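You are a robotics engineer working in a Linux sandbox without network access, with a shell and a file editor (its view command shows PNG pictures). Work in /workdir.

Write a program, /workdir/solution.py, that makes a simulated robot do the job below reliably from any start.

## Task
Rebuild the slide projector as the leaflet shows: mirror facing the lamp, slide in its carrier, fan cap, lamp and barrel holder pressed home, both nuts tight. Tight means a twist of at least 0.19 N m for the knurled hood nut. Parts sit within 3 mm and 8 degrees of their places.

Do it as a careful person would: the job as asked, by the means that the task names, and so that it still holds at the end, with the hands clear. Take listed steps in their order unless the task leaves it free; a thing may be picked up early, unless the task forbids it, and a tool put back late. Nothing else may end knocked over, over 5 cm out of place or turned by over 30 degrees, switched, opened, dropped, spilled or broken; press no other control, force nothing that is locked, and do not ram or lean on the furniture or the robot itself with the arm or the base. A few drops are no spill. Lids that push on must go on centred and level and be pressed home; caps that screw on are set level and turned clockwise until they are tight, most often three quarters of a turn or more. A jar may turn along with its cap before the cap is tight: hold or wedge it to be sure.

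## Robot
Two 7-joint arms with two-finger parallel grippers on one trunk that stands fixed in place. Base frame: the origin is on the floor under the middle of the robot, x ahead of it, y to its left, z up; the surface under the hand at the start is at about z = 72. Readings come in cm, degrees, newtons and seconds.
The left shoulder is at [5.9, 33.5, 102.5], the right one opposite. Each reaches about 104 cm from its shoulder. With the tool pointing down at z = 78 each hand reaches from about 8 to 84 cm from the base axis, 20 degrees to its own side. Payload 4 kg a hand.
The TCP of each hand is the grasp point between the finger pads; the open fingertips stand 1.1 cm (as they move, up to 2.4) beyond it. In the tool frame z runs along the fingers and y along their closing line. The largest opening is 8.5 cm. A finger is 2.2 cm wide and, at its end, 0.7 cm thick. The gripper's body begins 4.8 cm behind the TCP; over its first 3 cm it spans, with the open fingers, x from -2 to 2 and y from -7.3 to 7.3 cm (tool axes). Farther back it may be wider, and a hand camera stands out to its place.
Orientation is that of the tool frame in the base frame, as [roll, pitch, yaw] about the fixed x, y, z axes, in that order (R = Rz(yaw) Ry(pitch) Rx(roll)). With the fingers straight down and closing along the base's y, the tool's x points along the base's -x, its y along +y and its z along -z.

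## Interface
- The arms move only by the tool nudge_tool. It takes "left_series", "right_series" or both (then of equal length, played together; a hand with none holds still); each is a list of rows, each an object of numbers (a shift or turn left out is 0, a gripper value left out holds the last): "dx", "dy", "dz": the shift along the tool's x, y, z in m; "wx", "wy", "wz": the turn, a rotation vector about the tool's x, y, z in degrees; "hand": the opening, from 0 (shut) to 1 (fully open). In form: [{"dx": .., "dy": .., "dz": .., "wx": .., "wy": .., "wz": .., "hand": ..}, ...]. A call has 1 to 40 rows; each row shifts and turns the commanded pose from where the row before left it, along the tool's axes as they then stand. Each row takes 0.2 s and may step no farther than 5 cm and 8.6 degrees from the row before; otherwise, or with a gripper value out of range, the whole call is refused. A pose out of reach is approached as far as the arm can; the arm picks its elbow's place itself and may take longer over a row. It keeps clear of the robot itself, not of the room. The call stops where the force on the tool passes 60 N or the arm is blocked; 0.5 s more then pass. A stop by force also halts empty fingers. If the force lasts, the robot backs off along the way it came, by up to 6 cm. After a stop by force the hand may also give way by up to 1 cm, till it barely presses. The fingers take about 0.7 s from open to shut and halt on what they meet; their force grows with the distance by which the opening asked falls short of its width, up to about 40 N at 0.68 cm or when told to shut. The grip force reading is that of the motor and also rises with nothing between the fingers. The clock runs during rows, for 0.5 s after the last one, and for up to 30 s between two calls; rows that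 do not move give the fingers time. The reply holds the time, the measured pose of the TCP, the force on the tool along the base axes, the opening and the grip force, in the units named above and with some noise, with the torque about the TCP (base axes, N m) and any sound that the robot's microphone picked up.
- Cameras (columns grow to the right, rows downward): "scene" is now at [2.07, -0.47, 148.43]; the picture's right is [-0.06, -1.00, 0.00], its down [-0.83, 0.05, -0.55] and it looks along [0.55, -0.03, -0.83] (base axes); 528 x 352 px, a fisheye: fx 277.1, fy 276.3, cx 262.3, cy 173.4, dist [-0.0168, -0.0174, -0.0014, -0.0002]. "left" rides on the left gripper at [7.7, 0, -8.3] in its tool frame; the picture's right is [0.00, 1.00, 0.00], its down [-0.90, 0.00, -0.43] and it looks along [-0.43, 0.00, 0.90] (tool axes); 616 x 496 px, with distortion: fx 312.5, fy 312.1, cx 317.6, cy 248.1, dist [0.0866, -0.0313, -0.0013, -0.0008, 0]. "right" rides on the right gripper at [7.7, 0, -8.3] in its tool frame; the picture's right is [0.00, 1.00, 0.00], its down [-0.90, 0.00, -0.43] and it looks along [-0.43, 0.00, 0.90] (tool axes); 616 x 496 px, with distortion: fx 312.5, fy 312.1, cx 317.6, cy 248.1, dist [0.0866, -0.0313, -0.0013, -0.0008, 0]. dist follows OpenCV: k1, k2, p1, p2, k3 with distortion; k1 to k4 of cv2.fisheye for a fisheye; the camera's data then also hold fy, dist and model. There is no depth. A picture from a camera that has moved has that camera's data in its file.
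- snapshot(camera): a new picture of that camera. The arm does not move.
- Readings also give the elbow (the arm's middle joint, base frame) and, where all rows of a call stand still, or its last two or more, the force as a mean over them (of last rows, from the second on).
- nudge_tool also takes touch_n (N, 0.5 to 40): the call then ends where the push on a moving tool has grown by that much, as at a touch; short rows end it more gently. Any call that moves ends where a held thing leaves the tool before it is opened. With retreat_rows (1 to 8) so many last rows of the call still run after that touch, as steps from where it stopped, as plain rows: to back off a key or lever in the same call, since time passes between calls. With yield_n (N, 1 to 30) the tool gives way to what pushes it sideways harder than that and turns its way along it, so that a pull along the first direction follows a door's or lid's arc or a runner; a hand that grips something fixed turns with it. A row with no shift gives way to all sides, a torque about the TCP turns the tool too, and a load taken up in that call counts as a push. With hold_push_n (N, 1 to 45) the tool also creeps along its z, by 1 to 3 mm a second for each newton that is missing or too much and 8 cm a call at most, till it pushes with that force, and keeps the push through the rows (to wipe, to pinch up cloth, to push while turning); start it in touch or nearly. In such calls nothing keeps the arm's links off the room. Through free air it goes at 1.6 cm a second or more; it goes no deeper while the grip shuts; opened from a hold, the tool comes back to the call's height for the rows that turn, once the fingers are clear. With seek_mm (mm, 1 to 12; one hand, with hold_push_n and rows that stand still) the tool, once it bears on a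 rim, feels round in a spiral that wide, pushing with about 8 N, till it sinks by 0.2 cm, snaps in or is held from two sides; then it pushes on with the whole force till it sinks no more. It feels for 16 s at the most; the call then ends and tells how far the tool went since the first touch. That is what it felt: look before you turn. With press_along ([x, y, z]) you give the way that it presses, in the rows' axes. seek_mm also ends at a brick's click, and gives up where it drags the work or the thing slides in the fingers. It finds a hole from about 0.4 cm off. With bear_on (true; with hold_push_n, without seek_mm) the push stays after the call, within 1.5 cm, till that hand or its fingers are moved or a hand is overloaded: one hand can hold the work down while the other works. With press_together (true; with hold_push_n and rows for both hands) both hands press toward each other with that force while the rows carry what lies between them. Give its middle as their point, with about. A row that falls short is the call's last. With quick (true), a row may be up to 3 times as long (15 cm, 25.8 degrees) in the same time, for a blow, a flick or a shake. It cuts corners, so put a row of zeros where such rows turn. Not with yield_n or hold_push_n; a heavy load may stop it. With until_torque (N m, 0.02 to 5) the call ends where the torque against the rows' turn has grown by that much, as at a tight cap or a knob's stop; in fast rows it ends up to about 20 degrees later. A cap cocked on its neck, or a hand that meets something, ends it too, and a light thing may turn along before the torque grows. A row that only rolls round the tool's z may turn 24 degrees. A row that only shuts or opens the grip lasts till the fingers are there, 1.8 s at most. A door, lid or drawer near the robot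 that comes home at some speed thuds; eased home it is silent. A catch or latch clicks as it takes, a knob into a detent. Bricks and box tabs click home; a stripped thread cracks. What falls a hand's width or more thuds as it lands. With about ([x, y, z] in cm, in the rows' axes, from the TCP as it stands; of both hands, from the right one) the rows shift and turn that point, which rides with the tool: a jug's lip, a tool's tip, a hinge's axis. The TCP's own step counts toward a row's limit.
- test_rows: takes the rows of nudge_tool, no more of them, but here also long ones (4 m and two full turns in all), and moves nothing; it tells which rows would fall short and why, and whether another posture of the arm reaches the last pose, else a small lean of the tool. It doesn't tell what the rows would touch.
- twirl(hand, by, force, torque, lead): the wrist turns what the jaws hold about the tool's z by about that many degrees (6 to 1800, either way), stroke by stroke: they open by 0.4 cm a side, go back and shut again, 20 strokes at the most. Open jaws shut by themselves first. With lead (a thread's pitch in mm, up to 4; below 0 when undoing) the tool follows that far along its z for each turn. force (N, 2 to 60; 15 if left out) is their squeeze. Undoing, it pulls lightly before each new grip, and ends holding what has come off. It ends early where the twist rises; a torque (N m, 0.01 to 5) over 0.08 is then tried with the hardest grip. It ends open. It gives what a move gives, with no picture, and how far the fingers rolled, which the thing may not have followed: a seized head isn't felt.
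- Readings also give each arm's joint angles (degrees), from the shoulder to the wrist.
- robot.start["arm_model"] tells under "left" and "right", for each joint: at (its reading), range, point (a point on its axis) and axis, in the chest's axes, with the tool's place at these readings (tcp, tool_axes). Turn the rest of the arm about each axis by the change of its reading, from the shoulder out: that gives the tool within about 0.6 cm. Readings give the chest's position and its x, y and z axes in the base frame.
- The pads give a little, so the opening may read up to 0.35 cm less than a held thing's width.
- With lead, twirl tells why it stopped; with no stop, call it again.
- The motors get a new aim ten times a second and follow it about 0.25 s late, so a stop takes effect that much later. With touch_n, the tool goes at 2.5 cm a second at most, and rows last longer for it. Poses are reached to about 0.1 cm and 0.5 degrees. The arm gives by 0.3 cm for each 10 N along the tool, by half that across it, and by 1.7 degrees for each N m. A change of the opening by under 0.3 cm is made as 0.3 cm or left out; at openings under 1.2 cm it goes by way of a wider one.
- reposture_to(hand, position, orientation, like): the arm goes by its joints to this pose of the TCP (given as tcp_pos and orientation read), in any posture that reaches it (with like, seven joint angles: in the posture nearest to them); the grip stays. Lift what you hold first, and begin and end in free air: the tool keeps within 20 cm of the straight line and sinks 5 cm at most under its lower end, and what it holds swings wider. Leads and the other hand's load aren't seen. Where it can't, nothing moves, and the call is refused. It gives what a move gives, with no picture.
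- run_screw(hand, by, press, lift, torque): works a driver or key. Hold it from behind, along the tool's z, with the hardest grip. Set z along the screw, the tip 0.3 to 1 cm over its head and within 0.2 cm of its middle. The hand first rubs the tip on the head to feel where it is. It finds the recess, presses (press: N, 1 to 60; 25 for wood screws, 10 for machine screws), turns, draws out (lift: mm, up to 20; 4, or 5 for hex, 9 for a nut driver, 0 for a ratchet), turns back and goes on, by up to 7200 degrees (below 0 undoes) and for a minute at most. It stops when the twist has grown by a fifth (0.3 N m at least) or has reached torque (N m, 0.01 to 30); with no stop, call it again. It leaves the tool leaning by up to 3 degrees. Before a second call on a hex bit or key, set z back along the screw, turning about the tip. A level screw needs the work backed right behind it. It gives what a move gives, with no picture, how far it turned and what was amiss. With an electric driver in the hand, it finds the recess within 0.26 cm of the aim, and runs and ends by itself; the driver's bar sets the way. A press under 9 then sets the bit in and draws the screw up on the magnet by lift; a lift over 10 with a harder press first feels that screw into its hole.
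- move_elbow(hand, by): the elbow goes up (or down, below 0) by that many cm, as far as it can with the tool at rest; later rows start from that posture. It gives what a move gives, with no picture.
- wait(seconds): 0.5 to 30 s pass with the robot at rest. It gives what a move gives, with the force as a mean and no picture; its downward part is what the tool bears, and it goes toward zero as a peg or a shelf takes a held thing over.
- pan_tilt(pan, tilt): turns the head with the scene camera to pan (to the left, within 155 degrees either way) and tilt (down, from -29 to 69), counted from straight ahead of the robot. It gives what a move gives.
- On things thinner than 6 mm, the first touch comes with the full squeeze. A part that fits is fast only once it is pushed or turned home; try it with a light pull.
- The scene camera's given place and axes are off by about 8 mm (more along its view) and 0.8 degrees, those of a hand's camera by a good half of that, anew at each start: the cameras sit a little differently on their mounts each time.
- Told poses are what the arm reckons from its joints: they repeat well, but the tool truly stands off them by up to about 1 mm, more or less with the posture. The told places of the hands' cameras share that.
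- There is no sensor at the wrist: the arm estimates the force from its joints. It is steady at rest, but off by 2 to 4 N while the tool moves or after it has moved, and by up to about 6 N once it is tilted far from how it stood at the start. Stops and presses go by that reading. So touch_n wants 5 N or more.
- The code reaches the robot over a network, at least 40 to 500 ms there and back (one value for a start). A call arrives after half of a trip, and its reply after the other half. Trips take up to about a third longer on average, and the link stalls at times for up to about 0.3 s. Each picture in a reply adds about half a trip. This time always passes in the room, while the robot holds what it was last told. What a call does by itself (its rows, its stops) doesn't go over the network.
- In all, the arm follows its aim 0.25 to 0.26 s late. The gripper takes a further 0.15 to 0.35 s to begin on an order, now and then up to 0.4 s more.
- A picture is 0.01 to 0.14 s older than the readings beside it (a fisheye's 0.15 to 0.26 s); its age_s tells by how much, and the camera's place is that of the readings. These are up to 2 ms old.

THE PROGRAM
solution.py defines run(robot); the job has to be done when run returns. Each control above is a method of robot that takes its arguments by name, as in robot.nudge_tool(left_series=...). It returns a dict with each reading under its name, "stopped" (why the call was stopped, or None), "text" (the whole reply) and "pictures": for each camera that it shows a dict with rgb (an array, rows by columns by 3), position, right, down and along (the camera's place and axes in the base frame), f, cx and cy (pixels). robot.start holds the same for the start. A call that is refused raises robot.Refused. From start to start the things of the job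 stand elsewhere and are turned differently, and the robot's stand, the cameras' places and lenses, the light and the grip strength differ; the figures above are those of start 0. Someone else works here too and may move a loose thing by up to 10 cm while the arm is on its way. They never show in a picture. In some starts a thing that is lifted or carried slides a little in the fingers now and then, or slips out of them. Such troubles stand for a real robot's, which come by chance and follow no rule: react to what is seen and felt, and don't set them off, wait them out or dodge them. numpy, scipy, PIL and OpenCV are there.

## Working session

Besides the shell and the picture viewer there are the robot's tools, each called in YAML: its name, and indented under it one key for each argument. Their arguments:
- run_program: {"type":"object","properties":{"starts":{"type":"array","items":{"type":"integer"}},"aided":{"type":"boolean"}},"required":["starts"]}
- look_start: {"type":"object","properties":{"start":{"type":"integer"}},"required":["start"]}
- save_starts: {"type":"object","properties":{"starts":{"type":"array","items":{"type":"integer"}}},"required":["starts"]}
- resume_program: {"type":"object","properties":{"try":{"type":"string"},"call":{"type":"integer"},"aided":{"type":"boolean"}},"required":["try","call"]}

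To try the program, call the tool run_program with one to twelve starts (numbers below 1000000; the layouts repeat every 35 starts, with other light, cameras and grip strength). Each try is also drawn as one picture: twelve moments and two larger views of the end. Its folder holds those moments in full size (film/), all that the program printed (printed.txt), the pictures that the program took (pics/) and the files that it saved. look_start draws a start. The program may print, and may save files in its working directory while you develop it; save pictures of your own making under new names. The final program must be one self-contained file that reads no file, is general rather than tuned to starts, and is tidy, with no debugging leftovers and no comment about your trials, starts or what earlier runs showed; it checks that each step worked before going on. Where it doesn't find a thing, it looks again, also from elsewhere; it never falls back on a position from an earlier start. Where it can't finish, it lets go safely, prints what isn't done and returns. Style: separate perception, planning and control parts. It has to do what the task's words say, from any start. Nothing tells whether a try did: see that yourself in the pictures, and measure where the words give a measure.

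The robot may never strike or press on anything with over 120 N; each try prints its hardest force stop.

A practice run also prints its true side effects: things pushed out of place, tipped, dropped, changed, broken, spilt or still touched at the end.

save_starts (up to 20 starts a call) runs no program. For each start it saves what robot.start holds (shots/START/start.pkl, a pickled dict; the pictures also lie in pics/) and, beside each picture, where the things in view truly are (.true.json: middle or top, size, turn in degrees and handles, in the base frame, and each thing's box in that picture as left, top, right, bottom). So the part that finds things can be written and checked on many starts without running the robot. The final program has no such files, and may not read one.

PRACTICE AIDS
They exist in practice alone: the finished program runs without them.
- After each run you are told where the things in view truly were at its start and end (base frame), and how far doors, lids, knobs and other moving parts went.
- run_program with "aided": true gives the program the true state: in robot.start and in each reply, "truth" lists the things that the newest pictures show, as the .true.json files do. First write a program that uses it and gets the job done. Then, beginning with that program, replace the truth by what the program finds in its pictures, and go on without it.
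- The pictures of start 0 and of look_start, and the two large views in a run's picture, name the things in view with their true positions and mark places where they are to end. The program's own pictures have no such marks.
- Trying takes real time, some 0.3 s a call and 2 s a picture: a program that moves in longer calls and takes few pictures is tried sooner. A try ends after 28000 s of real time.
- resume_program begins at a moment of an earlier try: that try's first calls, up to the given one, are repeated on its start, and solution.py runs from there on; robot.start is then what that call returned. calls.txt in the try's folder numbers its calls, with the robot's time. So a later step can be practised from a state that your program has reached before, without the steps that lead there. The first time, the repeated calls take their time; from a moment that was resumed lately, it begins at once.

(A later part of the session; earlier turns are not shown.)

```bash
cd /workdir; cat src/90_job.py src/70_arm.py; cat dev/dbg.py; cat dev/lv.py dev/t11.py
```

```text
# ======================================================================================
# The job
# ======================================================================================

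@dataclass(frozen=True, eq=False)
class Step:
    kind: Kind
    seat: np.ndarray        # the part's pose in the frame of the base
    depth: float            # how far above its seat it meets its guides
    slack: float = 0.25     # how far above its seat it may stop before it is let go
    finish: str = None      # "press" or "screw"


STEPS = (Step(WHEEL, shift(FAN_X, 0, 4.2), 3.3),
         Step(CAP, shift(FAN_X, 0, 6.7), 0.8, 0.45, "press"),
         Step(LAMP, shift(LAMP_X, 0, 4.31), 1.0, 0.65, "press"),
         Step(MIRROR, shift(MIRROR_X, 0, OPTICAL_AXIS), 2.0, 0.35),
         Step(BRASS_LENS, shift(BRASS_X, 0, OPTICAL_AXIS), 2.0, 0.35),
         Step(GREEN_FILTER, shift(GREEN_X, 0, OPTICAL_AXIS), 2.0, 0.35),
         Step(STEEL_LENS, shift(STEEL_X, 0, OPTICAL_AXIS), 2.0, 0.35),
         Step(HOOD, shift(-4.28, 0, DECK), 7.6, 0.35),
         Step(NUT, shift(POST_X, POST_Y, 10.85), 1.0, 0.88, "screw"),
         Step(NUT, shift(POST_X, -POST_Y, 10.85), 1.0, 0.88, "screw"),
         Step(CARRIER, shift(CARRIER_X, 0, DECK), 2.2, 0.35),
         Step(SLIDE, shift(CARRIER_X, 0, 6.4), 3.8, 0.35),
         Step(BARREL, shift(8.62, 0, OPTICAL_AXIS) @ turn(Y, 90), 1.3),
         Step(HOLDER, shift(CRADLE_X, 0, 4.99), 1.2, 0.75, "press"))
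MOST_MOVES, MOST_SETBACKS = 22, 10      # for one step


def misfit(part, goal):
    """The shift and the angle by which a part is off its goal."""
    if part.kind.folds > 2:
        angle = angle_between(part.pose[:3, 2], goal[:3, 2])
    else:
        angle = min(apart(part.pose @ alike, goal)[1] for alike in part.kind.alike)
    return part.middle - apply(goal, part.kind.shape.middle), angle


def make_fast(rig, arm, part, goal, step):
    """Let go of a part that is in its seat, having screwed it tight first or pressing it home afterwards."""
    part.carrier = rig.world.base
    if step.finish == "screw":
        part.fast = tighten(arm)
    if arm is not None:
        arm.straight(arm.pose)
        let_go(arm)
    if step.finish is not None:
        part.pose = goal
    if step.finish == "press":
        part.fast = press_home(rig, part, goal)


def advance(rig, part, step):
    """Look at the part and do the next thing it needs; tells whether it needs nothing more."""
    world = rig.world
    if world.base.doubted:
        rig.relocate(world.base)
    rig.locate(part)
    goal = world.base.pose @ step.seat
    offset, angle = misfit(part, goal)
    in_line = np.linalg.norm(offset[:2]) < (0.6 if part.fast else 0.3)
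    if in_line and abs(offset[2]) < 0.3 and angle < (12 if part.fast else 7) and (part.fast or step.finish is None):
        part.pose, part.carrier = goal, world.base
        return True
    begun = step.finish is not None and in_line and offset[2] < step.slack + 0.1 and angle < 12
    if begun and step.finish == "press":
        make_fast(rig, None, part, goal, step)
        return False
    if begun:
        part.pose = raised(goal, offset[2])
    transfer, final = plan_transfer(rig.arms, world, part, goal, step.finish == "screw")
    if transfer is None:
        make_room(rig, part)
    elif not final:
        put_aside(rig, part, transfer)
    else:
        grasp(rig, part, transfer)
        if not begun:
            lift(transfer.arm, world)
            insert(rig, transfer.arm, transfer.goal, step)
        make_fast(rig, transfer.arm, part, transfer.goal, step)
    return False


def persist(rig, attempt):
    """Repeat the attempt, clearing the hands after each setback, till it tells that it is done."""
    setbacks = 0
    for _ in range(MOST_MOVES):
        try:
            if attempt():
                return True
        except Setback as setback:
            print(f"Setback: {setback}.")
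            for arm in rig.arms:
                if not arm.parked:
                    clear_hand(rig, arm)
            setbacks += 1
            if setbacks == MOST_SETBACKS:
                break
    return False


def run(robot):
    rig, steps = Rig(robot), list(STEPS)
    parts = list(rig.world.parts)
    try:
        going = persist(rig, rig.get_bearings)
        while going and steps:
            part = next(part for part in parts if part.kind is steps[0].kind)
            going = persist(rig, lambda: advance(rig, part, steps[0]))
            if going:
                parts.remove(part)
                steps.pop(0)
        for arm in rig.arms:
            rig.park(arm)
    except Setback as setback:
        print(f"Stopped: {setback}.")
    print("Not done: " + ", ".join(step.kind.name for step in steps) + "." if steps else "The projector is rebuilt.")


# ======================================================================================
# Control: one arm
# ======================================================================================

class Setback(Exception):
    """Something did not go as planned; the step can be tried afresh."""


class Arm:
    """Turns poses into the robot's calls and keeps the latest readings."""

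    def __init__(self, robot, side):
        self.robot, self.side, self.reply = robot, side, robot.start
        chest = pose_of(robot.start["chest position"], np.transpose(robot.start["chest axes"]))
        self.kinematics = Kinematics(robot.start["arm_model"][side], chest)
        self.outward = np.sign(self.kinematics.points[1, 1])
        self.camera = Camera()
        self.aim = self.pose        # the commanded pose, to which rows add
        self.parked = False
        self.load = None            # the thing in the fingers
        self.hold = None            # its pose in the tool's frame
        self.width = None           # its width between the pads

    def reading(self, name):
        return np.array(self.reply[f"{self.side}_{name}"], float)

    @property
    def pose(self):
        return pose_of(self.reading("tcp_pos"), Rotation.from_euler("xyz", self.reading("orientation"), degrees=True).as_matrix())

    @property
    def joints(self):
        return self.reading("joint angles")

    @property
    def gap(self):
        return float(self.reading("finger_gap"))

    @property
    def stopped(self):
        return self.reply.get("stopped")

    @property
    def holding(self):
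        return self.load is not None and abs(self.gap - self.width + 0.1) < 0.5

    @property
    def body(self):
        """The hand and what it holds, in the tool's frame."""
        hand = gripper(self.gap)
        return Shape(hand.solids + moved(self.hold, self.load.kind.shape.solids), 1.0) if self.load else hand

    def call(self, control, aim, **arguments):
        """Run a control; the robot drops its commanded pose where it did not get there."""
        try:
            self.reply = getattr(self.robot, control)(**arguments)
        except self.robot.Refused as refusal:
            raise Setback(f"the robot refused a move ({refusal})") from refusal
        arrived = aim is not None and not self.stopped and np.all(np.less(apart(aim, self.pose), (0.35, 1.2)))
        self.aim = aim if arrived else self.pose
        return arrived

    def rows(self, rows, aim, **options):
        return self.call("nudge_tool", aim, **{f"{self.side}_series": rows}, **options)

    def straight(self, pose, step=4.0, rest=0, gap=None, **options):
        """Go in a straight line, step cm a row, and rest for some rows; tells if it arrived."""
        distance, angle = apart(self.aim, pose)
        count = min(40 - rest, max(1, int(np.ceil(max(distance / step, angle / 7)))))
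        poses = between(self.aim, pose, np.linspace(0, 1, count + 1))
        rows = []
        for before, after in zip(poses, poses[1:]):
            local = inverse(before) @ after
            rows.append(dict(zip(("dx", "dy", "dz", "wx", "wy", "wz"), map(float, (*local[:3, 3] / 100, *rotation_vector(local))))))
        if gap is not None:
            rows[0]["hand"] = float(np.clip(gap / FULL_GAP, 0, 1))
        return self.rows(rows + [{}] * rest, pose, **options)

    def go(self, pose, joints):
        """Go to a pose in free air: by a straight line if it is near, else by the joints, at need in two halves."""
        near = abs(joints - self.joints).max() <= SMALL_MOVE
        if near and self.straight(pose):
            return True
        if near and self.stopped:
            return False
        orientation = Rotation.from_matrix(pose[:3, :3]).as_euler("xyz", degrees=True)
        try:
            return self.call("reposture_to", pose, hand=self.side, position=pose[:3, 3].tolist(),
                             orientation=orientation.tolist(), like=joints.tolist())
        except Setback:
            if near:
                return False
        halfway = (self.joints + joints) / 2
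        return self.go(self.kinematics.forward(halfway)[0], halfway) and self.go(pose, joints)

    def set_gap(self, gap):
        self.rows([{"hand": float(np.clip(gap / FULL_GAP, 0, 1))}], self.aim)

    def look(self):
        self.rows([{}], self.aim)
        return View(self.robot.snapshot(camera=self.side)["pictures"][self.side], self.camera, self.pose, self.gap)


# ---------------- dev only ----------------
import time as _time, pickle as _pickle, traceback as _tb
np.set_printoptions(suppress=True,linewidth=200,precision=2)
_LOG=open('log.txt','w',buffering=1);_S={'n':0,'t':0,'truth':{},'v':0,'t0':_time.time()}
def _log(*a): print('[%d %.0f]'%(_S['n'],_S['t']),*a,file=_LOG)
def _p6(T): return np.r_[T[:3,3],rotation_vector(T)].round(2)
_call=Arm.call
def _logged_call(self,control,aim,**k):
    before=self.pose;r=_call(self,control,aim,**k);_S['n']+=1;_S['t']=self.reply['t']
    opts={a:b for a,b in k.items() if a not in('left_series','right_series','position','orientation','like','hand','press_along')}
    rows=k.get(self.side+'_series',[])
    if rows!=[{}] or opts: _log('   ',self.side[0],control[:6],len(rows),opts or '','d',(self.pose-before)[:3,3].round(2),'miss',None if aim is None else offset_between(aim,self.pose).round(2),'F',self.reading('contact_force'),'gap',self.gap,(self.stopped or '').split(': ')[-1][:60],*['%s=%s'%(a,b) for a,b in self.reply.items() if a not in _S['keys'] and 'allow' not in a and 'stopped' not in a and ('mean' not in a or 'hold_push_n' in k) and (self.side in a or not a.startswith(('left','right')))])
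    if control=='twirl': _log('      TEXT',[l for l in self.reply['text'].split('\n') if not l.startswith(('left_','right_','chest','head','t:'))])
    return r
Arm.call=_logged_call
def _look(self):
    self.rows([{}],self.aim);o=self.robot.snapshot(camera=self.side);_S['n']+=1;pic=o['pictures'][self.side]
    v=View(pic,self.camera,self.pose,self.gap);v.name=_S['n']
    cv2.imwrite('v%d.png'%v.name,pic['rgb'][...,::-1])
    _pickle.dump(dict(pic={k:x for k,x in pic.items() if k!='rgb'},side=self.side,tool=self.pose,gap=self.gap,truth=o.get('truth'),mount=self.camera.mount,table=self.camera.table_rgb,load=self.load and self.load.kind.name,hold=self.hold,level=_S['w'].level,
        world=[(t.kind.name,t.pose) for t in [_S['w'].bench]+_S['w'].known()]),open('v%d.pkl'%v.name,'wb'))
    _S['truth']=o.get('truth') or [];return v
Arm.look=_look
_NAMES={'projector base':'projector base','lens rack':'lens rack','fan wheel':'fan wheel','fan cap':'fan cap','lamp':'projector lamp','mirror':'lamp mirror','slide':'colour slide','hood':'lamp hood','hood nut':'knurled hood nut','parts board':'projector parts board'}
def _terr(kind,pose):
    c=apply(pose,kind.shape.middle);L=[np.array(t['centre'])-c for t in _S['truth'] if t['name']==_NAMES.get(kind.name,kind.name)]
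    return 'true-fit %s'%min(L,key=np.linalg.norm).round(2) if L else ''
def _f(f): return 'sup %.2f seen %d col %.2f ft %.1f m %.2f'%(f.support,f.seen,f.colours,f.footing,f.merit)
def _wrap(name,after=None,before=None,owner=None):
    fn=getattr(owner,name) if owner else globals()[name]
    def w(*a,**k):
        if before: before(*a,**k)
        r=fn(*a,**k)
        if after: after(r,*a,**k)
        return r
    setattr(owner,name,w) if owner else globals().__setitem__(name,w)
def _ln(T): return 'lean %.0f cam %+.1f hd %.0f'%(angle_between(T[:3,2],-Z),T[2,0],np.degrees(np.arctan2(T[1,0],T[0,0])))
_wrap('search',lambda f,th,V,*a,**k:_log(' search',th.kind.name,_f(f),None if f.pose is None else _p6(f.pose)))
_wrap('search_rack',lambda f,th,V,*a,**k:_log(' rack',th.kind.name,_f(f)))
_wrap('fit_in_hand',lambda f,p,h,v,w:_log('  hand v%d'%v.name,_f(f),offset_between(h,f.pose).round(2),_terr(p.kind,v.tool@f.pose)))
_wrap('disc_contrast',lambda r,th,f,*a:r is not None and _log(' contrast %.2f'%r,(inverse(th.pose)@f)[:3,2].round()))
_wrap('fit_leaning',lambda f,th,*a:_log('  leaning',th.kind.name,_f(f)))
_wrap('plan_aside',lambda r,arms,w,p,cramped:_log(' aside',p.kind.name,cramped,r and (r.arm.side,round(r.cost,1),r.width)))
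_wrap('reverse',lambda *a:_log(' REVERSED'))
_wrap('plan_transfer',lambda r,arms,w,p,*a:_log(' plan',r[1],r[0] and (r[0].arm.side,round(r[0].cost,1),r[0].width,_ln(r[0].start@inverse(r[0].hold)),_ln(r[0].goal@inverse(r[0].hold)))))
_wrap('misfit',lambda r,p,g:_log(' located',p.kind.name,_p6(p.pose),'off goal',r[0].round(2),'%.1f'%r[1],_terr(p.kind,p.pose)))
_wrap('advance',before=lambda rig,p,s:_log('==',p.kind.name,'real %.0f'%(_time.time()-_S['t0'])))
for _n in('grasp','insert','set_down','press_home','clear_hand','let_go'): _wrap(_n,before=lambda *a,_n=_n:_log(' -',_n))
_wrap('press_home',lambda r,*a:_log('  pressed',r))
_wrap('let_go',before=lambda arm,*a:_log('  part in base frame',_p6(inverse(_S['w'].base.pose)@arm.pose@arm.hold)))
_wrap('push_down',before=lambda arm,*a,**k:arm.load and _log('  part in base frame',_p6(inverse(_S['w'].base.pose)@arm.pose@arm.hold)))
_fe=fit_edges
def fit_edges(shape,pose,views,spread,*a,**k):
    f=_fe(shape,pose,views,spread,*a,**k)
    if __import__('sys')._getframe(1).f_code.co_name=='follow': _log('  base' if shape is BASE.shape else '  rack',_f(f),offset_between(pose,f.pose).round(2))
    return f
_rf=refine
def refine(th,pose,views,w,spread=None):
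    import sys
    f=_rf(th,pose,views,w,spread)
    if sys._getframe(1).f_code.co_name in('grasp','measure'): _log('  refine',[v.name for v in views],_f(f),offset_between(pose,f.pose).round(2))
    return f
_wrap('fit_near',lambda f,th,pl,V,w:len(V)<3 and _log('  near',_f(f),None if f.pose is None else _p6(f.pose)))
_si=Setback.__init__
Setback.__init__=lambda s,*a:(_log('!! SETBACK',*a),_si(s,*a))[1]
_wrap('__init__',lambda r,rig,robot:_S.update(w=rig.world,keys=set(robot.start)),owner=Rig)
_run=run
def run(robot):
    try: _run(robot)
    except Exception: _log(_tb.format_exc());print(_tb.format_exc()[-600:])
    _log('END real %.0f'%(_time.time()-_S['t0']))

import os as _os
def _save(rig,p,s):
    w=rig.world;T=[w.bench,w.leaflet,w.base,w.board,w.rack,*w.parts]
    _pickle.dump(dict(things=[(t.pose,T.index(t.carrier) if t.carrier else None) for t in T],fast=[t.fast for t in T],level=w.level,step=STEPS.index(s),start=_S['start'],
        arms=[(a.camera.mount,a.camera.table_rgb,a.parked) for a in rig.arms]),open('state%d.pkl'%_S['n'],'wb'))
_wrap('advance',before=_save)
_fp=advance
def advance(rig,p,s): return True if STEPS.index(s)<_S.get('skip',0) else _fp(rig,p,s)
_run2=run
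def run(robot):
    global STEPS
    if robot.start['t']>0:
        tr,n=open('/workdir/dev/resume.txt').read().split();st=_pickle.load(open('/workdir/runs/%s/state%s.pkl'%(tr,n),'rb'));_S['n']=int(n)
        for k,v in st['start'].items(): robot.start.setdefault(k,v)
        def gb(rig):
            w=rig.world;T=[w.bench,w.leaflet,w.base,w.board,w.rack,*w.parts];w.level=st['level']
            for t,(p,c) in zip(T,st['things']): t.pose,t.carrier=p,None if c is None else T[c]
            for a,x in zip(rig.arms,st['arms']): a.camera.mount,a.camera.table_rgb,a.parked=x
            for t,f in zip(T,st.get('fast',[])): t.fast=f
            return True
        Rig.get_bearings=gb;_S['skip']=st['step']
    _S['start']={k:v for k,v in robot.start.items() if k in('arm_model','chest position','chest axes')}
    _run2(robot)
from sv import *
KN={k.name:k for k in (BENCH,LEAFLET,BASE,BOARD,RACK,HOOD,*PLATES,WHEEL,CARRIER,HOLDER,LAMP,BARREL,CAP,NUT)}
def lv(run,n):
    """view, world, raw of a logged look"""
    p=pickle.load(open(f'/workdir/runs/{run}/v{n}.pkl','rb'));c=Camera();c.mount=p['mount'];c.table_rgb=p['table']
    v=View(dict(p['pic'],rgb=np.ascontiguousarray(cv2.imread(f'/workdir/runs/{run}/v{n}.png')[...,::-1])),c,p['tool'],p['gap']);v.name=n
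    w=World();w.level=p['level']
    for name,T in p['world']:
        t=next(t for t in [w.bench,w.leaflet,w.base,w.board,w.rack,*w.parts] if t.kind.name==name and t.pose is None);t.pose=T
    return v,w,p
def thing(w,name): return next(t for t in [w.base,w.board,w.rack,*w.parts] if t.kind.name==name)
from lv import *
import re,collections
R=collections.defaultdict(list)
for f in sorted(glob.glob('/workdir/runs/02[346]*/log.txt')):
    run=f.split('/')[3]
    if run in('026_start28','026_start29'): continue
    for l in open(f):
        m=re.search(r'== (.*) real',l)
        if m: kind=m[1]
        m=re.search(r'refine (\[\d+, \d+\]) sup ([\d.]+) seen (\d+) col ([-\d.]+)',l)
        if m: views=eval(m[1]);sup=float(m[2]),float(m[4])
        m=re.search(r'located .* \[(.*?)\] off goal \[(.*?)\]',l)
        if m:
            off=np.linalg.norm(np.array(m[2].split(),float));p=np.array(m[1].split(),float)
            V=[lv(run,n)[0] for n in views];w=lv(run,views[1])[1]
            fx=w.base if off<1 else w.rack if kind in [k.name for k in PLATES] else None
            if fx is None: continue
            x=fit_edges(fx.kind.shape,fx.pose,V,(.2,.2,.04,.03,.03,.4),(6,4,3,2,2),w.screens([fx]))
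            d=offset_between(fx.pose,x.pose)
            R[kind,fx.kind.name].append((x.support,x.seen,np.linalg.norm(d[:2]),abs(d[2]),abs(d[5]),*sup,off))
for k,L in R.items():
    A=np.array(L);print(k,len(A),'fixture sup min %.2f med %.2f seen min %d | shift med %.2f max %.2f dz %.2f yaw %.2f | part sup min %.2f med %.2f col min %.2f off max %.2f'%(A[:,0].min(),np.median(A[:,0]),A[:,1].min(),np.median(A[:,2]),A[:,2].max(),A[:,3].max(),A[:,4].max(),A[:,5].min(),np.median(A[:,5]),A[:,6].min(),A[:,7].max()))
```

```bash
cd /workdir; cat dev/sv.py | head -40; grep -n "== slide" -A400 runs/026_start31/log.txt | grep -E "located|refine|part in base|== " | head -50
```

```text
import pickle,glob,sys,time,os
from core import *
np.set_printoptions(suppress=True,linewidth=170)
def load(run):
    out={};truth={}
    for h in 'rl':
        cam=Camera();V=[]
        for f in sorted(glob.glob(f'/workdir/runs/{run}/{h}[sc][0-9].pkl')):
            p=pickle.load(open(f,'rb'));v=View(p,cam,p['read'],8.51);v.name=f[-7:-4];v.read=p.get('read');V.append(v)
            for t in p['truth']:
                L=truth.setdefault(t['name'],[])
                if not any(np.allclose(t['centre'],u['centre'],atol=.3) for u in L): L.append(t)
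        out[h]=V
    return out,truth
RUNS=[f'010_start{i}' for i in (8,29,6,14,15,20)]
def overlay(v,items,scale=2,crop=None,pad=15):
    im=(255*(v.rgb[...,::-1]/255.)**.7).astype(np.uint8)
    px=np.vstack([v.project(apply(T,Contour(v,s,T,[v.fingers]).points)) for s,T in items]+[np.zeros((0,2))])
    lo,hi=np.zeros(2,int),v.size
    if crop:
        c=np.vstack([v.project(apply(T,s.corners)) for s,T in items]);c=c[c[:,0]>-99]
        if len(c):
            lo=np.clip(c.min(0)-pad,0,v.size-20).astype(int);hi=np.clip(c.max(0)+pad,lo+20,v.size).astype(int)
        scale=crop/max(hi-lo)
    im=cv2.resize(im[lo[1]:hi[1],lo[0]:hi[0]],None,fx=scale,fy=scale,interpolation=cv2.INTER_CUBIC)
    for q in (px-lo+.5)*scale-.5: cv2.circle(im,(int(round(q[0]*8)),int(round(q[1]*8))),5,(0,255,0),-1,cv2.LINE_AA,3)
    return im
def sheet(ims,cols,f='/workdir/dev/m.png'):
    H=max(i.shape[0] for i in ims);W=max(i.shape[1] for i in ims)
    ims=[cv2.copyMakeBorder(i,0,H-i.shape[0],0,W-i.shape[1],0) for i in ims]
    while len(ims)%cols: ims.append(np.zeros_like(ims[0]))
    cv2.imwrite(f,np.vstack([np.hstack(ims[i:i+cols]) for i in range(0,len(ims),cols)]))
597:[553 1403] == slide carrier real 796
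603-[562 1423]   refine [559, 562] sup 0.71 seen 1475 col 0.36 ft 1.0 m 0.58 [-0.06  0.02 -0.01  0.11  0.95 -0.19]
605-[562 1423]  located slide carrier [ 71.9  -36.97  72.15  -0.    -0.    48.82] off goal [ 12.41 -31.87  -2.89] 41.3 true-fit [ 0.   -0.03 -0.08]
609-[565 1430]   refine [565] sup 0.77 seen 800 col 0.38 ft 1.0 m 0.63 [ 0.02 -0.01 -0.07 -0.11  0.22  0.11]
626-[581 1454]   part in base frame [ 6.8   0.    3.12  0.03 -0.2  -0.15]
630:[583 1458] == slide carrier real 820
636-[592 1473]   refine [589, 592] sup 0.67 seen 1223 col 0.17 ft 1.0 m 0.43 [ 0.03  0.03  0.03  1.36 -0.7  -0.1 ]
637-[592 1473]  located slide carrier [ 59.52  -4.96  75.15   0.     0.   -90.18] off goal [ 0.   -0.02  0.14] 0.3 true-fit [-0.02 -0.04 -0.07]
638:[592 1473] == slide real 825
642-[599 1492]   refine [596, 599] sup 0.76 seen 990 col -0.04 ft 1.0 m 0.33 [ 0.04 -0.01  0.03  0.41  0.34  0.35]
643-[599 1492]  located slide [  59.33   28.97   75.75   -0.      0.   -123.71] off goal [-0.19 33.92 -2.64] 33.8 true-fit [-0.03  0.03 -0.05]
647-[602 1503]   refine [602] sup 0.78 seen 443 col -0.10 ft 1.0 m 0.27 [-0.03  0.    0.03 -0.15 -0.01 -0.43]
666-[620 1531]   part in base frame [ 6.86  0.04  6.55  0.1  -0.09  0.13]
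670:[622 1534] == slide real 853
674-[629 1547]   refine [626, 629] sup 0.59 seen 781 col 0.13 ft 1.0 m 0.34 [ 0.   -0.13  0.29 -0.01 -0.04 -0.15]
675-[629 1547]  located slide [ 59.58  -5.2   78.87  -0.    -0.   -89.87] off goal [ 0.04 -0.19  0.44] 0.1 true-fit [ 0.02  0.3  -0.37]
679-[632 1557]   refine [632] sup 0.79 seen 410 col 0.34 ft 1.0 m 0.58 [-0.01  0.15 -0.02  0.05 -0.15  0.28]
695-[647 1579]   part in base frame [ 6.85  0.04  6.76  0.05 -0.34  0.19]
698-[649 1583]   part in base frame [ 6.92  0.12  6.69  0.15 -0.54  0.19]
702:[651 1587] == slide real 881
706-[658 1600]   refine [655, 658] sup 0.55 seen 759 col 0.14 ft 1.0 m 0.32 [-0.06 -0.03  0.04  0.92  0.92 -0.3 ]
707-[658 1600]  located slide [ 59.59  -5.17  78.8   -0.     0.   -89.92] off goal [ 0.06 -0.15  0.34] 0.1 true-fit [ 0.01  0.27 -0.3 ]
711-[661 1610]   refine [661] sup 0.80 seen 402 col 0.43 ft 1.0 m 0.65 [ 0.07  0.13 -0.01  0.24 -0.37  0.09]
728-[677 1633]   part in base frame [ 6.85  0.03  6.67 -0.06  0.03  0.1 ]
732:[679 1636] == slide real 901
736-[686 1652]   refine [683, 686] sup 0.58 seen 778 col 0.08 ft 1.0 m 0.31 [-0.05 -0.08  0.13  0.02 -0.79 -0.2 ]
737-[686 1652]  located slide [ 59.49  -5.17  78.87  -0.     0.   -89.9 ] off goal [-0.02 -0.13  0.39] 0.1 true-fit [ 0.01  0.27 -0.37]
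741-[689 1662]   refine [689] sup 0.71 seen 404 col 0.43 ft 1.0 m 0.58 [ 0.05  0.12 -0.02  0.65 -0.13  0.14]
758-[705 1685]   part in base frame [ 6.85  0.06  6.68  0.03  0.01 -0.03]
762:[707 1688] == slide real 923
766-[714 1702]   refine [711, 714] sup 0.58 seen 772 col 0.10 ft 1.0 m 0.33 [-0.12 -0.1   0.13 -0.01 -0.94 -0.27]
767-[714 1702]  located slide [ 59.46  -5.16  78.89  -0.     0.   -90.07] off goal [-0.06 -0.15  0.41] 0.3 true-fit [ 0.04  0.26 -0.39]
771-[717 1713]   refine [717] sup 0.75 seen 402 col 0.43 ft 1.0 m 0.61 [ 0.05  0.1  -0.02  0.39 -0.07  0.1 ]
788-[733 1735]   part in base frame [ 6.81  0.06  6.74 -0.03  0.05 -0.29]
792:[735 1738] == slide real 943
796-[742 1751]   refine [739, 742] sup 0.55 seen 783 col 0.28 ft 1.0 m 0.39 [-0.07 -0.02 -0.01 -3.03  0.23  0.1 ]
797-[742 1751]  located slide [ 59.49  -5.03  78.81  -0.    -0.   -89.94] off goal [-0.01 -0.03  0.32] 0.2 true-fit [-0.09  0.03 -0.31]
801-[745 1761]   refine [745] sup 0.81 seen 403 col 0.42 ft 1.0 m 0.65 [-0.04 -0.04 -0.01 -0.07  0.06  0.18]
818-[761 1784]   part in base frame [ 6.86  0.06  6.74  0.05 -0.2  -0.15]
822:[763 1786] == slide real 962
826-[770 1800]   refine [767, 770] sup 0.63 seen 781 col 0.15 ft 1.0 m 0.39 [-0.14 -0.03  0.01  0.13  0.85  0.21]
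827-[770 1800]  located slide [ 59.42  -5.13  78.85  -0.     0.   -89.63] off goal [-0.08 -0.09  0.35] 0.1 true-fit [ 0.08  0.23 -0.35]
831-[773 1810]   refine [773] sup 0.75 seen 404 col 0.46 ft 1.0 m 0.63 [ 0.05  0.12 -0.02  0.86  0.16 -0.19]
848-[789 1833]   part in base frame [ 6.82  0.02  6.46  0.18  0.09 -0.18]
852:[791 1836] == slide real 983
856-[798 1849]   refine [795, 798] sup 0.72 seen 727 col 0.29 ft 1.0 m 0.52 [-0.    0.02 -0.02 -0.33  0.32 -0.01]
857-[798 1849]  located slide [ 59.53  -5.01  78.54  -0.    -0.   -89.87] off goal [ 0.02 -0.    0.04] 0.2 true-fit [-0.03  0.01 -0.04]
858-[798 1849] == lens barrel real 987
865-[808 1870]   refine [803, 808] sup 0.58 seen 1199 col 0.44 ft 1.0 m 0.52 [-0.02 -0.16  0.16 -0.15  2.4   1.18]
867-[808 1870]  located lens barrel [68.19  9.51 73.97 -0.27 85.   -1.73] off goal [11.7  19.35 -4.39] 88.8 true-fit [-0.04  0.04 -0.04]
```

```bash
cd /workdir; cat src/50_kinematics.py src/55_ways.py src/60_grasps.py
```

```text
# ======================================================================================
# Planning: arm kinematics
# ======================================================================================

ARM_ROLLS = np.array([-25.0, 0, -50, 25, -75, -100])      # values of the third joint that are tried


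def rotations(axis, degrees):
    """Rotation matrices about one axis for an array of angles."""
    cross = np.cross(np.eye(3), axis)
    angles = np.radians(degrees)[..., None, None]
    return np.eye(3) + np.sin(angles) * cross + (1 - np.cos(angles)) * (cross @ cross)


def wrapped(degrees):
    return (degrees + 180) % 360 - 180


class Kinematics:
    """An arm with a shoulder, an elbow and a ball wrist, built from the robot's own model."""

    def __init__(self, model, chest):
        self.limits = np.array(model["range"], float)
        self.axes, self.points = unit(model["axis"]) @ chest[:3, :3].T, apply(chest, model["point"])
        self.tool = chest @ pose_of(model["tcp"], Rotation.from_matrix(np.transpose(model["tool_axes"])).as_matrix())
        links = self.links(-np.array([model["at"]], float))[0]
        self.axes = np.einsum("jab,jb->ja", links[:, :3, :3], self.axes)
        self.points = np.einsum("jab,jb->ja", links[:, :3, :3], self.points) + links[:, :3, 3]
        self.tool = links[6] @ self.tool
        self.wrist_in_tool = apply(inverse(self.tool), self.points[5])

    def links(self, joints):
        """How far the link after each joint has moved from where it is at zero angles."""
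        links = np.tile(np.eye(4), joints.shape + (1, 1))
        for j in range(joints.shape[1]):
            links[:, j, :3, :3] = rotations(self.axes[j], joints[:, j])
            links[:, j, :3, 3] = self.points[j] - links[:, j, :3, :3] @ self.points[j]
            if j:
                links[:, j] = links[:, j - 1] @ links[:, j]
        return links

    def forward(self, joints):
        return self.links(np.atleast_2d(joints))[:, 6] @ self.tool

    def place_wrists(self, wrists, rolls):
        """The first four joints that bring the wrist to these points, and the miss."""
        away = wrists - self.points[1]
        bend = 2 * np.degrees(np.arccos(np.clip(np.linalg.norm(away, axis=1) / 74, 0, 0.99)))
        slope = np.degrees(np.arctan2(np.hypot(away[:, 0], away[:, 1]), away[:, 2]))
        heading = np.degrees(np.arctan2(away[:, 1], away[:, 0])) * self.axes[0, 2]
        joints = np.c_[heading, slope - 0.43 * bend * np.cos(np.radians(rolls)), rolls, bend]
        for _ in range(9):
            links = self.links(joints)
            turns = links[:, :, :3, :3]
            reached = turns[:, 3] @ self.points[5] + links[:, 3, :3, 3]
            levers = reached[:, None] - np.einsum("njab,jb->nja", turns, self.points[:4]) - links[:, :, :3, 3]
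            motion = np.radians(np.cross(np.einsum("njab,jb->nja", turns, self.axes[:4]), levers))[:, (0, 1, 3)]
            miss = wrists - reached
            step = np.linalg.solve(motion @ motion.transpose(0, 2, 1) + 1e-4 * np.eye(3), motion @ miss[..., None])
            joints[:, (0, 1, 3)] += np.clip(step[..., 0], -20, 20)
        return joints, np.linalg.norm(miss, axis=1)

    def solve(self, poses):
        """For each pose the handiest joint angles and their cost, infinite where out of reach."""
        poses = np.repeat(np.reshape(poses, (-1, 4, 4)), len(ARM_ROLLS), 0)
        wrists = poses[:, :3, :3] @ self.wrist_in_tool + poses[:, :3, 3]
        arm, miss = self.place_wrists(wrists, np.resize(ARM_ROLLS, len(poses)))
        rest = self.links(arm)[:, 3, :3, :3].transpose(0, 2, 1) @ poses[:, :3, :3] @ self.tool[:3, :3].T
        basis = np.column_stack([np.cross(self.axes[5], self.axes[4]), self.axes[5], self.axes[4]])
        m = basis.T @ rest @ basis
        wrist = np.degrees([np.arctan2(m[:, 1, 2], m[:, 0, 2]), np.arccos(np.clip(m[:, 2, 2], -1, 1)),
                            np.arctan2(m[:, 2, 1], -m[:, 2, 0]) * np.sign(self.axes[6] @ self.axes[4])]).T
        joints = wrapped(np.c_[arm, wrist])
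        margins = np.minimum(joints - self.limits[:, 0], self.limits[:, 1] - joints)
        margins[:, 5] = np.minimum(margins[:, 5], joints[:, 5] - 8)
        costs = (((joints[:, 2] - ARM_ROLLS[0]) / 60) ** 2 + (np.maximum(22 - margins, 0) ** 2).sum(1) / 150
                 + (joints[:, 4] / 110) ** 2 + (joints[:, 6] / 220) ** 2)
        costs[(miss > 0.05) | (margins.min(1) < 4) | (wrists[:, 0] < 20)] = np.inf
        costs, joints = costs.reshape(-1, len(ARM_ROLLS)), joints.reshape(-1, len(ARM_ROLLS), 7)
        rows, best = np.arange(len(costs)), costs.argmin(1)
        return joints[rows, best], costs[rows, best]


# ======================================================================================
# Planning: clearances, ways and viewpoints
# ======================================================================================

SMALL_MOVE = 35         # joint travel up to which the tool goes in a straight line


class Obstacles:
    """The bench and the known things, less some, for judging clearances."""

    def __init__(self, world, without=()):
        self.level, self.bench, self.balked = world.level, world.bench.pose, world.balked
        clouds = [apply(thing.pose, thing.kind.shape.cloud) for thing in world.known(without)]
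        if self.bench is not None:
            clouds.append(apply(self.bench, BENCH.shape.outline[0]))
        self.points = np.vstack(clouds + [np.zeros((1, 3))])

    def clearance(self, shape, pose, enough, floor_bonus=0.0):
        """The gap between a posed shape and all else, counted up to enough."""
        corners = apply(pose, shape.corners)
        least = min(enough, corners[:, 2].min() - self.level + floor_bonus)
        if self.bench is not None:
            least = min(least, BENCH.shape.distance(apply(inverse(self.bench), corners)).min())
        near = self.points[self.points[:, 2] > corners[:, 2].min() - enough]
        return min(least, shape.gap_to(apply(inverse(pose), near), enough))


def between(start, end, shares):
    offset = offset_between(start, end)
    return [offset_by(start, offset * share) for share in shares]


def raised(pose, height):
    return shift(z=height) @ pose


def leg_clearance(kinematics, obstacles, body, start, end, enough):
    """The least clearance on the way between two (pose, joints) stops."""
    if abs(end[1] - start[1]).max() <= SMALL_MOVE:
        distance, angle = apart(start[0], end[0])
        poses = between(start[0], end[0], np.linspace(0, 1, 2 + int(distance / 1.5 + angle / 8)))
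    else:
        poses = kinematics.forward(np.linspace(start[1], end[1], 2 + int(abs(end[1] - start[1]).max() / 3)))
    least = enough
    for pose in poses:
        least = min(least, obstacles.clearance(body, pose, enough))
        if least < 0:
            break
    return least


def plan_way(kinematics, obstacles, body, start, end):
    """The (pose, joints) stops that take the body to the end, over and round the obstacles."""
    def aloft(stop, z, inward):
        back = unit((kinematics.points[1] - stop[0][:3, 3]) * (1, 1, 0)) * inward
        pose = shift(*back[:2], z - stop[0][2, 3]) @ stop[0]
        joints, costs = kinematics.solve(pose)
        if apart(pose, stop[0])[0] < 0.5:
            return []
        return [(pose, joints[0])] if np.isfinite(costs[0]) else [None]

    wanted = 2.5
    at_ends = [obstacles.clearance(body, stop[0], wanted) - 0.15 for stop in (start, end)]
    top = max(start[0][2, 3], end[0][2, 3])
    detours = sorted(product((0, 4, 8, 13, 19), (0, 6, 14), (0, 6, 14)), key=sum)
    best, best_spare = [end], -np.inf
    for detour in [None, *detours]:
        vias = [] if detour is None else aloft(start, top + detour[0], detour[1]) + aloft(end, top + detour[0], detour[2])
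        if any(via is None for via in vias):
            continue
        stops, spare = [start, *vias, end], 0
        for a, b in zip(stops, stops[1:]):
            needed = wanted - 0.2
            if abs(b[1] - a[1]).max() <= SMALL_MOVE:
                needed = min(1.5, at_ends[0] if a is start else wanted, at_ends[1] if b is end else wanted)
            spare = min(spare, leg_clearance(kinematics, obstacles, body, a, b, wanted) - needed)
            if spare <= best_spare:
                break
        if spare > best_spare:
            best, best_spare = stops[1:], spare
        if spare >= 0:
            break
    return best if best_spare > -1 else None


def viewing_pose(target, distance, heading, dip):
    """The tool's pose for a look at the target along a heading, dipping below level."""
    camera = turn(Z, heading) @ turn(Y, 90 + dip) @ turn(Z, 90) @ shift(z=-distance)
    return shift(*target) @ camera @ inverse(CAMERA_IN_TOOL)


def handiest(arm, poses, extra_costs, accept):
    """The accepted pose that is cheapest to reach and to stand at, or None."""
    joints, costs = arm.kinematics.solve(poses)
    costs = costs + extra_costs + abs(joints - arm.joints).max(1) / 120
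    return next((poses[k] for k in costs.argsort() if np.isfinite(costs[k]) and accept(poses[k])), None)


def plan_look(arm, world, thing, earlier, distance):
    """A pose for a clear, close look at the thing from another side than the earlier views.

    A plate is looked at from both faces, a lying lamp from both flanks and from the end with the pins.
    """
    obstacles, screens = Obstacles(world), world.screens([thing])
    points = apply(thing.pose, thing.kind.shape.cloud[::len(thing.kind.shape.cloud) // 24])
    side = unit(np.cross(thing.pose[:3, 2], Z)) if thing.kind is LAMP else thing.pose[:3, 0]
    poses, costs = [], []
    for heading, dip, farther in product(range(0, 360, 30), (55, 70, 85, 105), (0, 6)):
        poses.append(viewing_pose(thing.middle, distance + farther, heading, dip))
        eye = apply(poses[-1], CAMERA_IN_TOOL[:3, 3])
        novelty = min([40] + [angle_between(eye - thing.middle, view.eye - thing.middle) for view in earlier])
        costs.append(((40 - novelty) / 12) ** 2 + ((dip - 65) / 30) ** 2 + farther / 6 + 6 * hidden(eye, points, screens).mean())
        if thing.kind in (*PLATES, LAMP):
            facings = [unit(point - thing.middle) @ side for point in (eye, *[view.eye for view in earlier])]
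            costs[-1] += 15 * max(0.45 - (-np.sign(facings[-1]) * facings[0] if earlier else abs(facings[0])), 0)
        if thing.kind is LAMP and thing.carrier is None:
            costs[-1] += 25 * max(0.4 + unit(eye - thing.middle) @ thing.pose[:3, 2], 0)
    return handiest(arm, np.array(poses), np.array(costs), lambda pose: obstacles.clearance(gripper(FULL_GAP), pose, 2.5) >= 2.5)


# ======================================================================================
# Planning: grasps and transfers
# ======================================================================================

# Where on the pad a part may be taken: sideways, behind the tip, and the cost of that.
PAD_SPOTS = ((0, 1.1, 0.0), (0, 0.55, 0.4), (0.62, 0.48, 0.9), (-0.62, 0.48, 0.9), *[(x, 0.3, MAKESHIFT) for x in (0, 0.62, -0.62)])
PICK_PLAY, RELEASE_PLAY, TIGHT_PLAY = 1.2, 0.7, 0.5     # how much wider than the part the fingers open
HOVER = 6.0             # the height from which a part is approached
HANDY = 11.0            # transfers that cost more are worth a regrasp


@dataclass
class Transfer:
    """One hand takes a part up and puts it down; hold is the part's pose in the tool's frame."""
    arm: object
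    hold: np.ndarray
    width: float
    play: float
    start: np.ndarray
    goal: np.ndarray
    cost: float


@lru_cache(maxsize=None)
def grasps_of(kind):
    """Tool poses in the part's frame, with their widths and costs."""
    tools, widths, costs = [], [], []
    for pinch, flip in product(kind.pinches, (1,) if kind.folds % 2 == 0 else (1, -1)):
        y = flip * np.asarray(pinch.across)
        for z in rotations(y, np.arange(0, 360, 15)) @ (X if y[2] else -Z):
            for (rank, point), (x, depth, cost) in product(enumerate(pinch.points), PAD_SPOTS):
                tools.append(pose_of(point, np.column_stack([np.cross(y, z), y, z])) @ shift(-x, 0, depth - fingertip(pinch.width)))
                end_on = unit(apply(tools[-1], CAMERA_IN_TOOL[:3, 3]) - kind.shape.middle)[2]
                widths.append(pinch.width)
                costs.append(pinch.cost + cost + 0.3 * rank + 10 * max(end_on - 0.82, 0))
    return np.array(tools), np.array(widths), np.array(costs)


def leaning_costs(tools, widths, level):
    """The cost of tilting the tool; it may neither point up nor dig its pads into the table."""
    lean = np.degrees(np.arccos(np.clip(-tools[..., 2, 2], -1, 1)))
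    corners = (tools[..., 2, 3] + tools[..., 2, 2] * (fingertip(widths) - 0.48) - 0.62 * abs(tools[..., 2, 0])
               - abs(tools[..., 2, 1]) * (widths / 2 + 1) - 0.48)
    costs = lean / 30 + (lean / 60) ** 2 + (lean / 65) ** 6 + (tools[..., 2, 1] / 0.25) ** 2
    return np.where((lean < 76) & (corners > level + 0.05), costs, np.inf)


class Station:
    """The ways in which a hand can stand at a part that has a certain pose."""

    def __init__(self, arms, kind, pose, obstacles, play, coaxial=False, room=0.15):
        tools, self.widths, _ = grasps_of(kind)
        self.arms, self.obstacles, self.play, self.room = arms, obstacles, play, room
        self.poses = pose @ np.array(kind.alike)
        self.tools = self.poses @ tools[:, None]
        self.costs = leaning_costs(self.tools, self.widths[:, None], obstacles.level)
        for balked in obstacles.balked:
            over_it = np.linalg.norm(self.tools[..., :2, 3] - balked[:2, 3], axis=-1) < 1.2
            self.costs += 4 * (over_it & ((self.tools[..., :3, :3] * balked[:3, :3]).sum((-2, -1)) > 2.85))
        if coaxial:
            self.costs[(tools[:, 2, 2] > -0.999) | tools[:, :2, 3].round(2).any(1)] = np.inf
        self.at_least = self.costs.min(1)       # for each grasp; it grows as more is worked out
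        self.crowding, self.offers = lru_cache(maxsize=None)(self.crowding), lru_cache(maxsize=None)(self.offers)

    def tilt_from(self, other):
        """By how much the part has to be tilted to stand as at the other station."""
        return angle_between(self.poses[:, 2, :3], other.poses[0, 2, :3]).min()

    def crowding(self, grasp, member):
        """The cost of the least clearance as the hand comes down or goes up."""
        tool, width, least = self.tools[grasp, member], self.widths[grasp], 0.8
        for gap, height in ((width + self.play, 0), (width, 0), *product([width + self.play], (1.5, 3, 4.5, HOVER))):
            least = self.obstacles.clearance(gripper(gap), raised(tool, height), least, floor_bonus=0.3)
            if least < self.room:
                return np.inf
        return 6 * (0.8 - least) ** 2 + 300 * max(0.15 - least, 0)

    def offer(self, arm, grasp):
        """The cost of the cheapest of the part's alike poses for this arm and grasp, and that pose."""
        members = np.flatnonzero(np.isfinite(self.costs[grasp]))
        tools = self.tools[grasp, members]
        joints, costs = arm.kinematics.solve(np.vstack([tools, raised(tools, HOVER + 2)]))
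        smooth = np.ptp(joints.reshape(2, -1, 7), axis=0).max(1) < 45
        costs = np.where(smooth, self.costs[grasp, members] + costs.reshape(2, -1).max(0), np.inf)
        costs += (np.maximum(-arm.outward * tools[:, 1, 3], 0) / 20) ** 2 + 0.3 * arm.parked
        best = (np.inf, 0)
        for k in costs.argsort():
            if costs[k] < best[0]:
                best = min(best, (costs[k] + self.crowding(grasp, members[k]), members[k]))
        return best[0], self.poses[best[1]]

    def offers(self, grasp):
        offers = [self.offer(arm, grasp) for arm in self.arms]
        self.at_least[grasp] = min(cost for cost, _ in offers)
        return offers


@lru_cache(maxsize=None)
def fits_hand(kind, grasp):
    """Whether the pads alone meet the part."""
    tools, widths, _ = grasps_of(kind)
    return gripper(widths[grasp] + 0.5).gap_to(apply(inverse(tools[grasp]), kind.shape.cloud), 0.2) > 0.12


def cheapest_transfer(kind, source, target, bound=MAKESHIFT):
    """The handiest way to take the part from one station to another, if one costs under the bound."""
    tools, widths, costs = grasps_of(kind)
    at_least = costs + source.at_least + target.at_least
    best = None
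    for grasp in at_least.argsort():
        if at_least[grasp] + 0.3 > bound:
            break
        if not fits_hand(kind, grasp) or min(cost for cost, _ in source.offers(grasp)) == np.inf:
            continue
        for arm, (picking, start), (placing, goal) in zip(source.arms, source.offers(grasp), target.offers(grasp)):
            if costs[grasp] + picking + placing < bound:
                bound = costs[grasp] + picking + placing
                best = Transfer(arm, inverse(tools[grasp]), widths[grasp], source.play, start, goal, bound)
    return best


def free_places(world, without, count):
    """Roomy places on the table that are easy to reach."""
    ground = np.dstack([BENCH_GRID, np.full(BENCH_GRID.shape[:2], world.level + 0.5)])
    on_kits = BENCH.shape.distance(apply(inverse(world.bench.pose), ground.reshape(-1, 3))).reshape(ground.shape[:2]) < 0.2
    free = (relief(world, without) < world.level + 0.1) & ~on_kits & (ground[..., 0] > 28)
    room = CELL * cv2.distanceTransform(np.uint8(free), cv2.DIST_L2, 5)
    appeal = np.minimum(room, 5 + room / 2) - 0.15 * np.linalg.norm(BENCH_GRID - (52, 0), axis=2) - 20 * (room < 5)
    places = []
    for _ in range(count):
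        places.append(np.r_[BENCH_GRID.reshape(-1, 2)[appeal.argmax()], world.level])
        appeal[np.linalg.norm(BENCH_GRID - places[-1][:2], axis=2) < 18] = -np.inf
    return places


def lying_at(kind, rotation, place):
    """The pose of a part that rests, so turned, with its middle over a place."""
    pose = shift(*place) @ pose_of(rotation=rotation[:3, :3]) @ shift(*-kind.shape.middle)
    return raised(pose, place[2] - apply(pose, kind.shape.corners)[:, 2].min())


def resting_poses(part, world):
    """The poses in which the part can be left on a free piece of the table."""
    kind, obstacles = part.kind, Obstacles(world, [part])
    poses = [lying_at(kind, turn(Z, yaw) @ upright(down), place)
             for place, down in product(free_places(world, [part], 2), kind.downs + kind.tips)
             for yaw in ((0,) if kind.folds > 2 and abs(down[2]) > 0.999 else (0, 180, 90, 270, 45, 135, 225, 315))]
    return [pose for pose in poses if obstacles.clearance(kind.shape, pose, 1, floor_bonus=2) >= 1]


def plan_transfer(arms, world, part, goal, coaxial):
    """The transfer to the goal or, where that is awkward, to a pose on the table that is better to start from.

    Returns the transfer, or None, and whether it ends at the goal.
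    """
    kind, obstacles = part.kind, Obstacles(world, [part])
    source = Station(arms, kind, part.pose, obstacles, PICK_PLAY)
    target = Station(arms, kind, goal, obstacles, RELEASE_PLAY, coaxial)
    direct = best = cheapest_transfer(kind, source, target)
    if direct and direct.cost <= HANDY:
        return direct, True
    bound = (direct.cost if direct else MAKESHIFT) - 3
    stopovers = [Station(arms, kind, rest, obstacles, PICK_PLAY) for rest in resting_poses(part, world)]
    for stopover in stopovers:
        second = cheapest_transfer(kind, stopover, target, min(bound, HANDY))
        first = second and cheapest_transfer(kind, source, stopover, min((bound - second.cost) / 0.5, MAKESHIFT))
        if first:
            best, bound = first, second.cost + 0.5 * first.cost - 0.5
            if max(first.cost, second.cost) < HANDY:
                break
    if best is None:
        nearer = [stopover for stopover in stopovers if stopover.tilt_from(target) < source.tilt_from(target) + 10]
        nearer.sort(key=lambda stopover: round(stopover.tilt_from(target)))
        best = next(filter(None, (cheapest_transfer(kind, source, stopover) for stopover in nearer)), None)
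    return best, best is direct


def plan_aside(arms, world, part, cramped):
    """A transfer to a free piece of the table, or None; if cramped, any grasp that barely fits will do."""
    kind, obstacles = part.kind, Obstacles(world, [part])
    play, room, bound = (TIGHT_PLAY, -0.05, 4 * MAKESHIFT) if cramped else (PICK_PLAY, 0.15, MAKESHIFT)
    source = Station(arms, kind, part.pose, obstacles, play, room=room)
    stopovers = [Station(arms, kind, rest, obstacles, PICK_PLAY) for rest in resting_poses(part, world)]
    stopovers.sort(key=lambda stopover: round(stopover.tilt_from(source) / 30))
    return next(filter(None, (cheapest_transfer(kind, source, stopover, bound) for stopover in stopovers)), None)


def trial_offsets(kind, tool):
    """The small shifts and turns by which to aim anew when a part catches on a rim; the likeliest first."""
    steps = np.array([np.r_[0.13 * unit(np.cross(tool[:3, 1], Z)), 0, 0, 0], np.r_[0.13 * tool[:2, 1], 0, 0, 0, 0], np.r_[0, 0, 0, 5 * Z]])
    counts = np.array(list(product((0, 1, -1, 2, -2), (0, 1, -1), (0, 1, -1) if kind is LAMP else (0,))))
    return counts[np.argsort(counts ** 2 @ (1, 1.6, 1.3), kind="stable")[:15]] @ steps


def plan_rest(arm, world):
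    """A pose in which the part, as it is held, can be left on the table; failing that, one just over it."""
    kind, obstacles = arm.load.kind, Obstacles(world)
    rests = np.array([rest @ alike for rest in resting_poses(arm.load, world) for alike in kind.alike])
    tools, hand = rests @ inverse(arm.hold), gripper(arm.width + RELEASE_PLAY)
    tool = handiest(arm, tools, leaning_costs(tools, arm.width, world.level),
                    lambda pose: obstacles.clearance(hand, pose, 0.2, floor_bonus=0.3) >= 0.2)
    if tool is None:
        tool = pose_of(free_places(world, [], 1)[0], arm.pose[:3, :3])
        tool = raised(tool, world.level - apply(tool, arm.body.corners)[:, 2].min())
    return tool @ arm.hold
```

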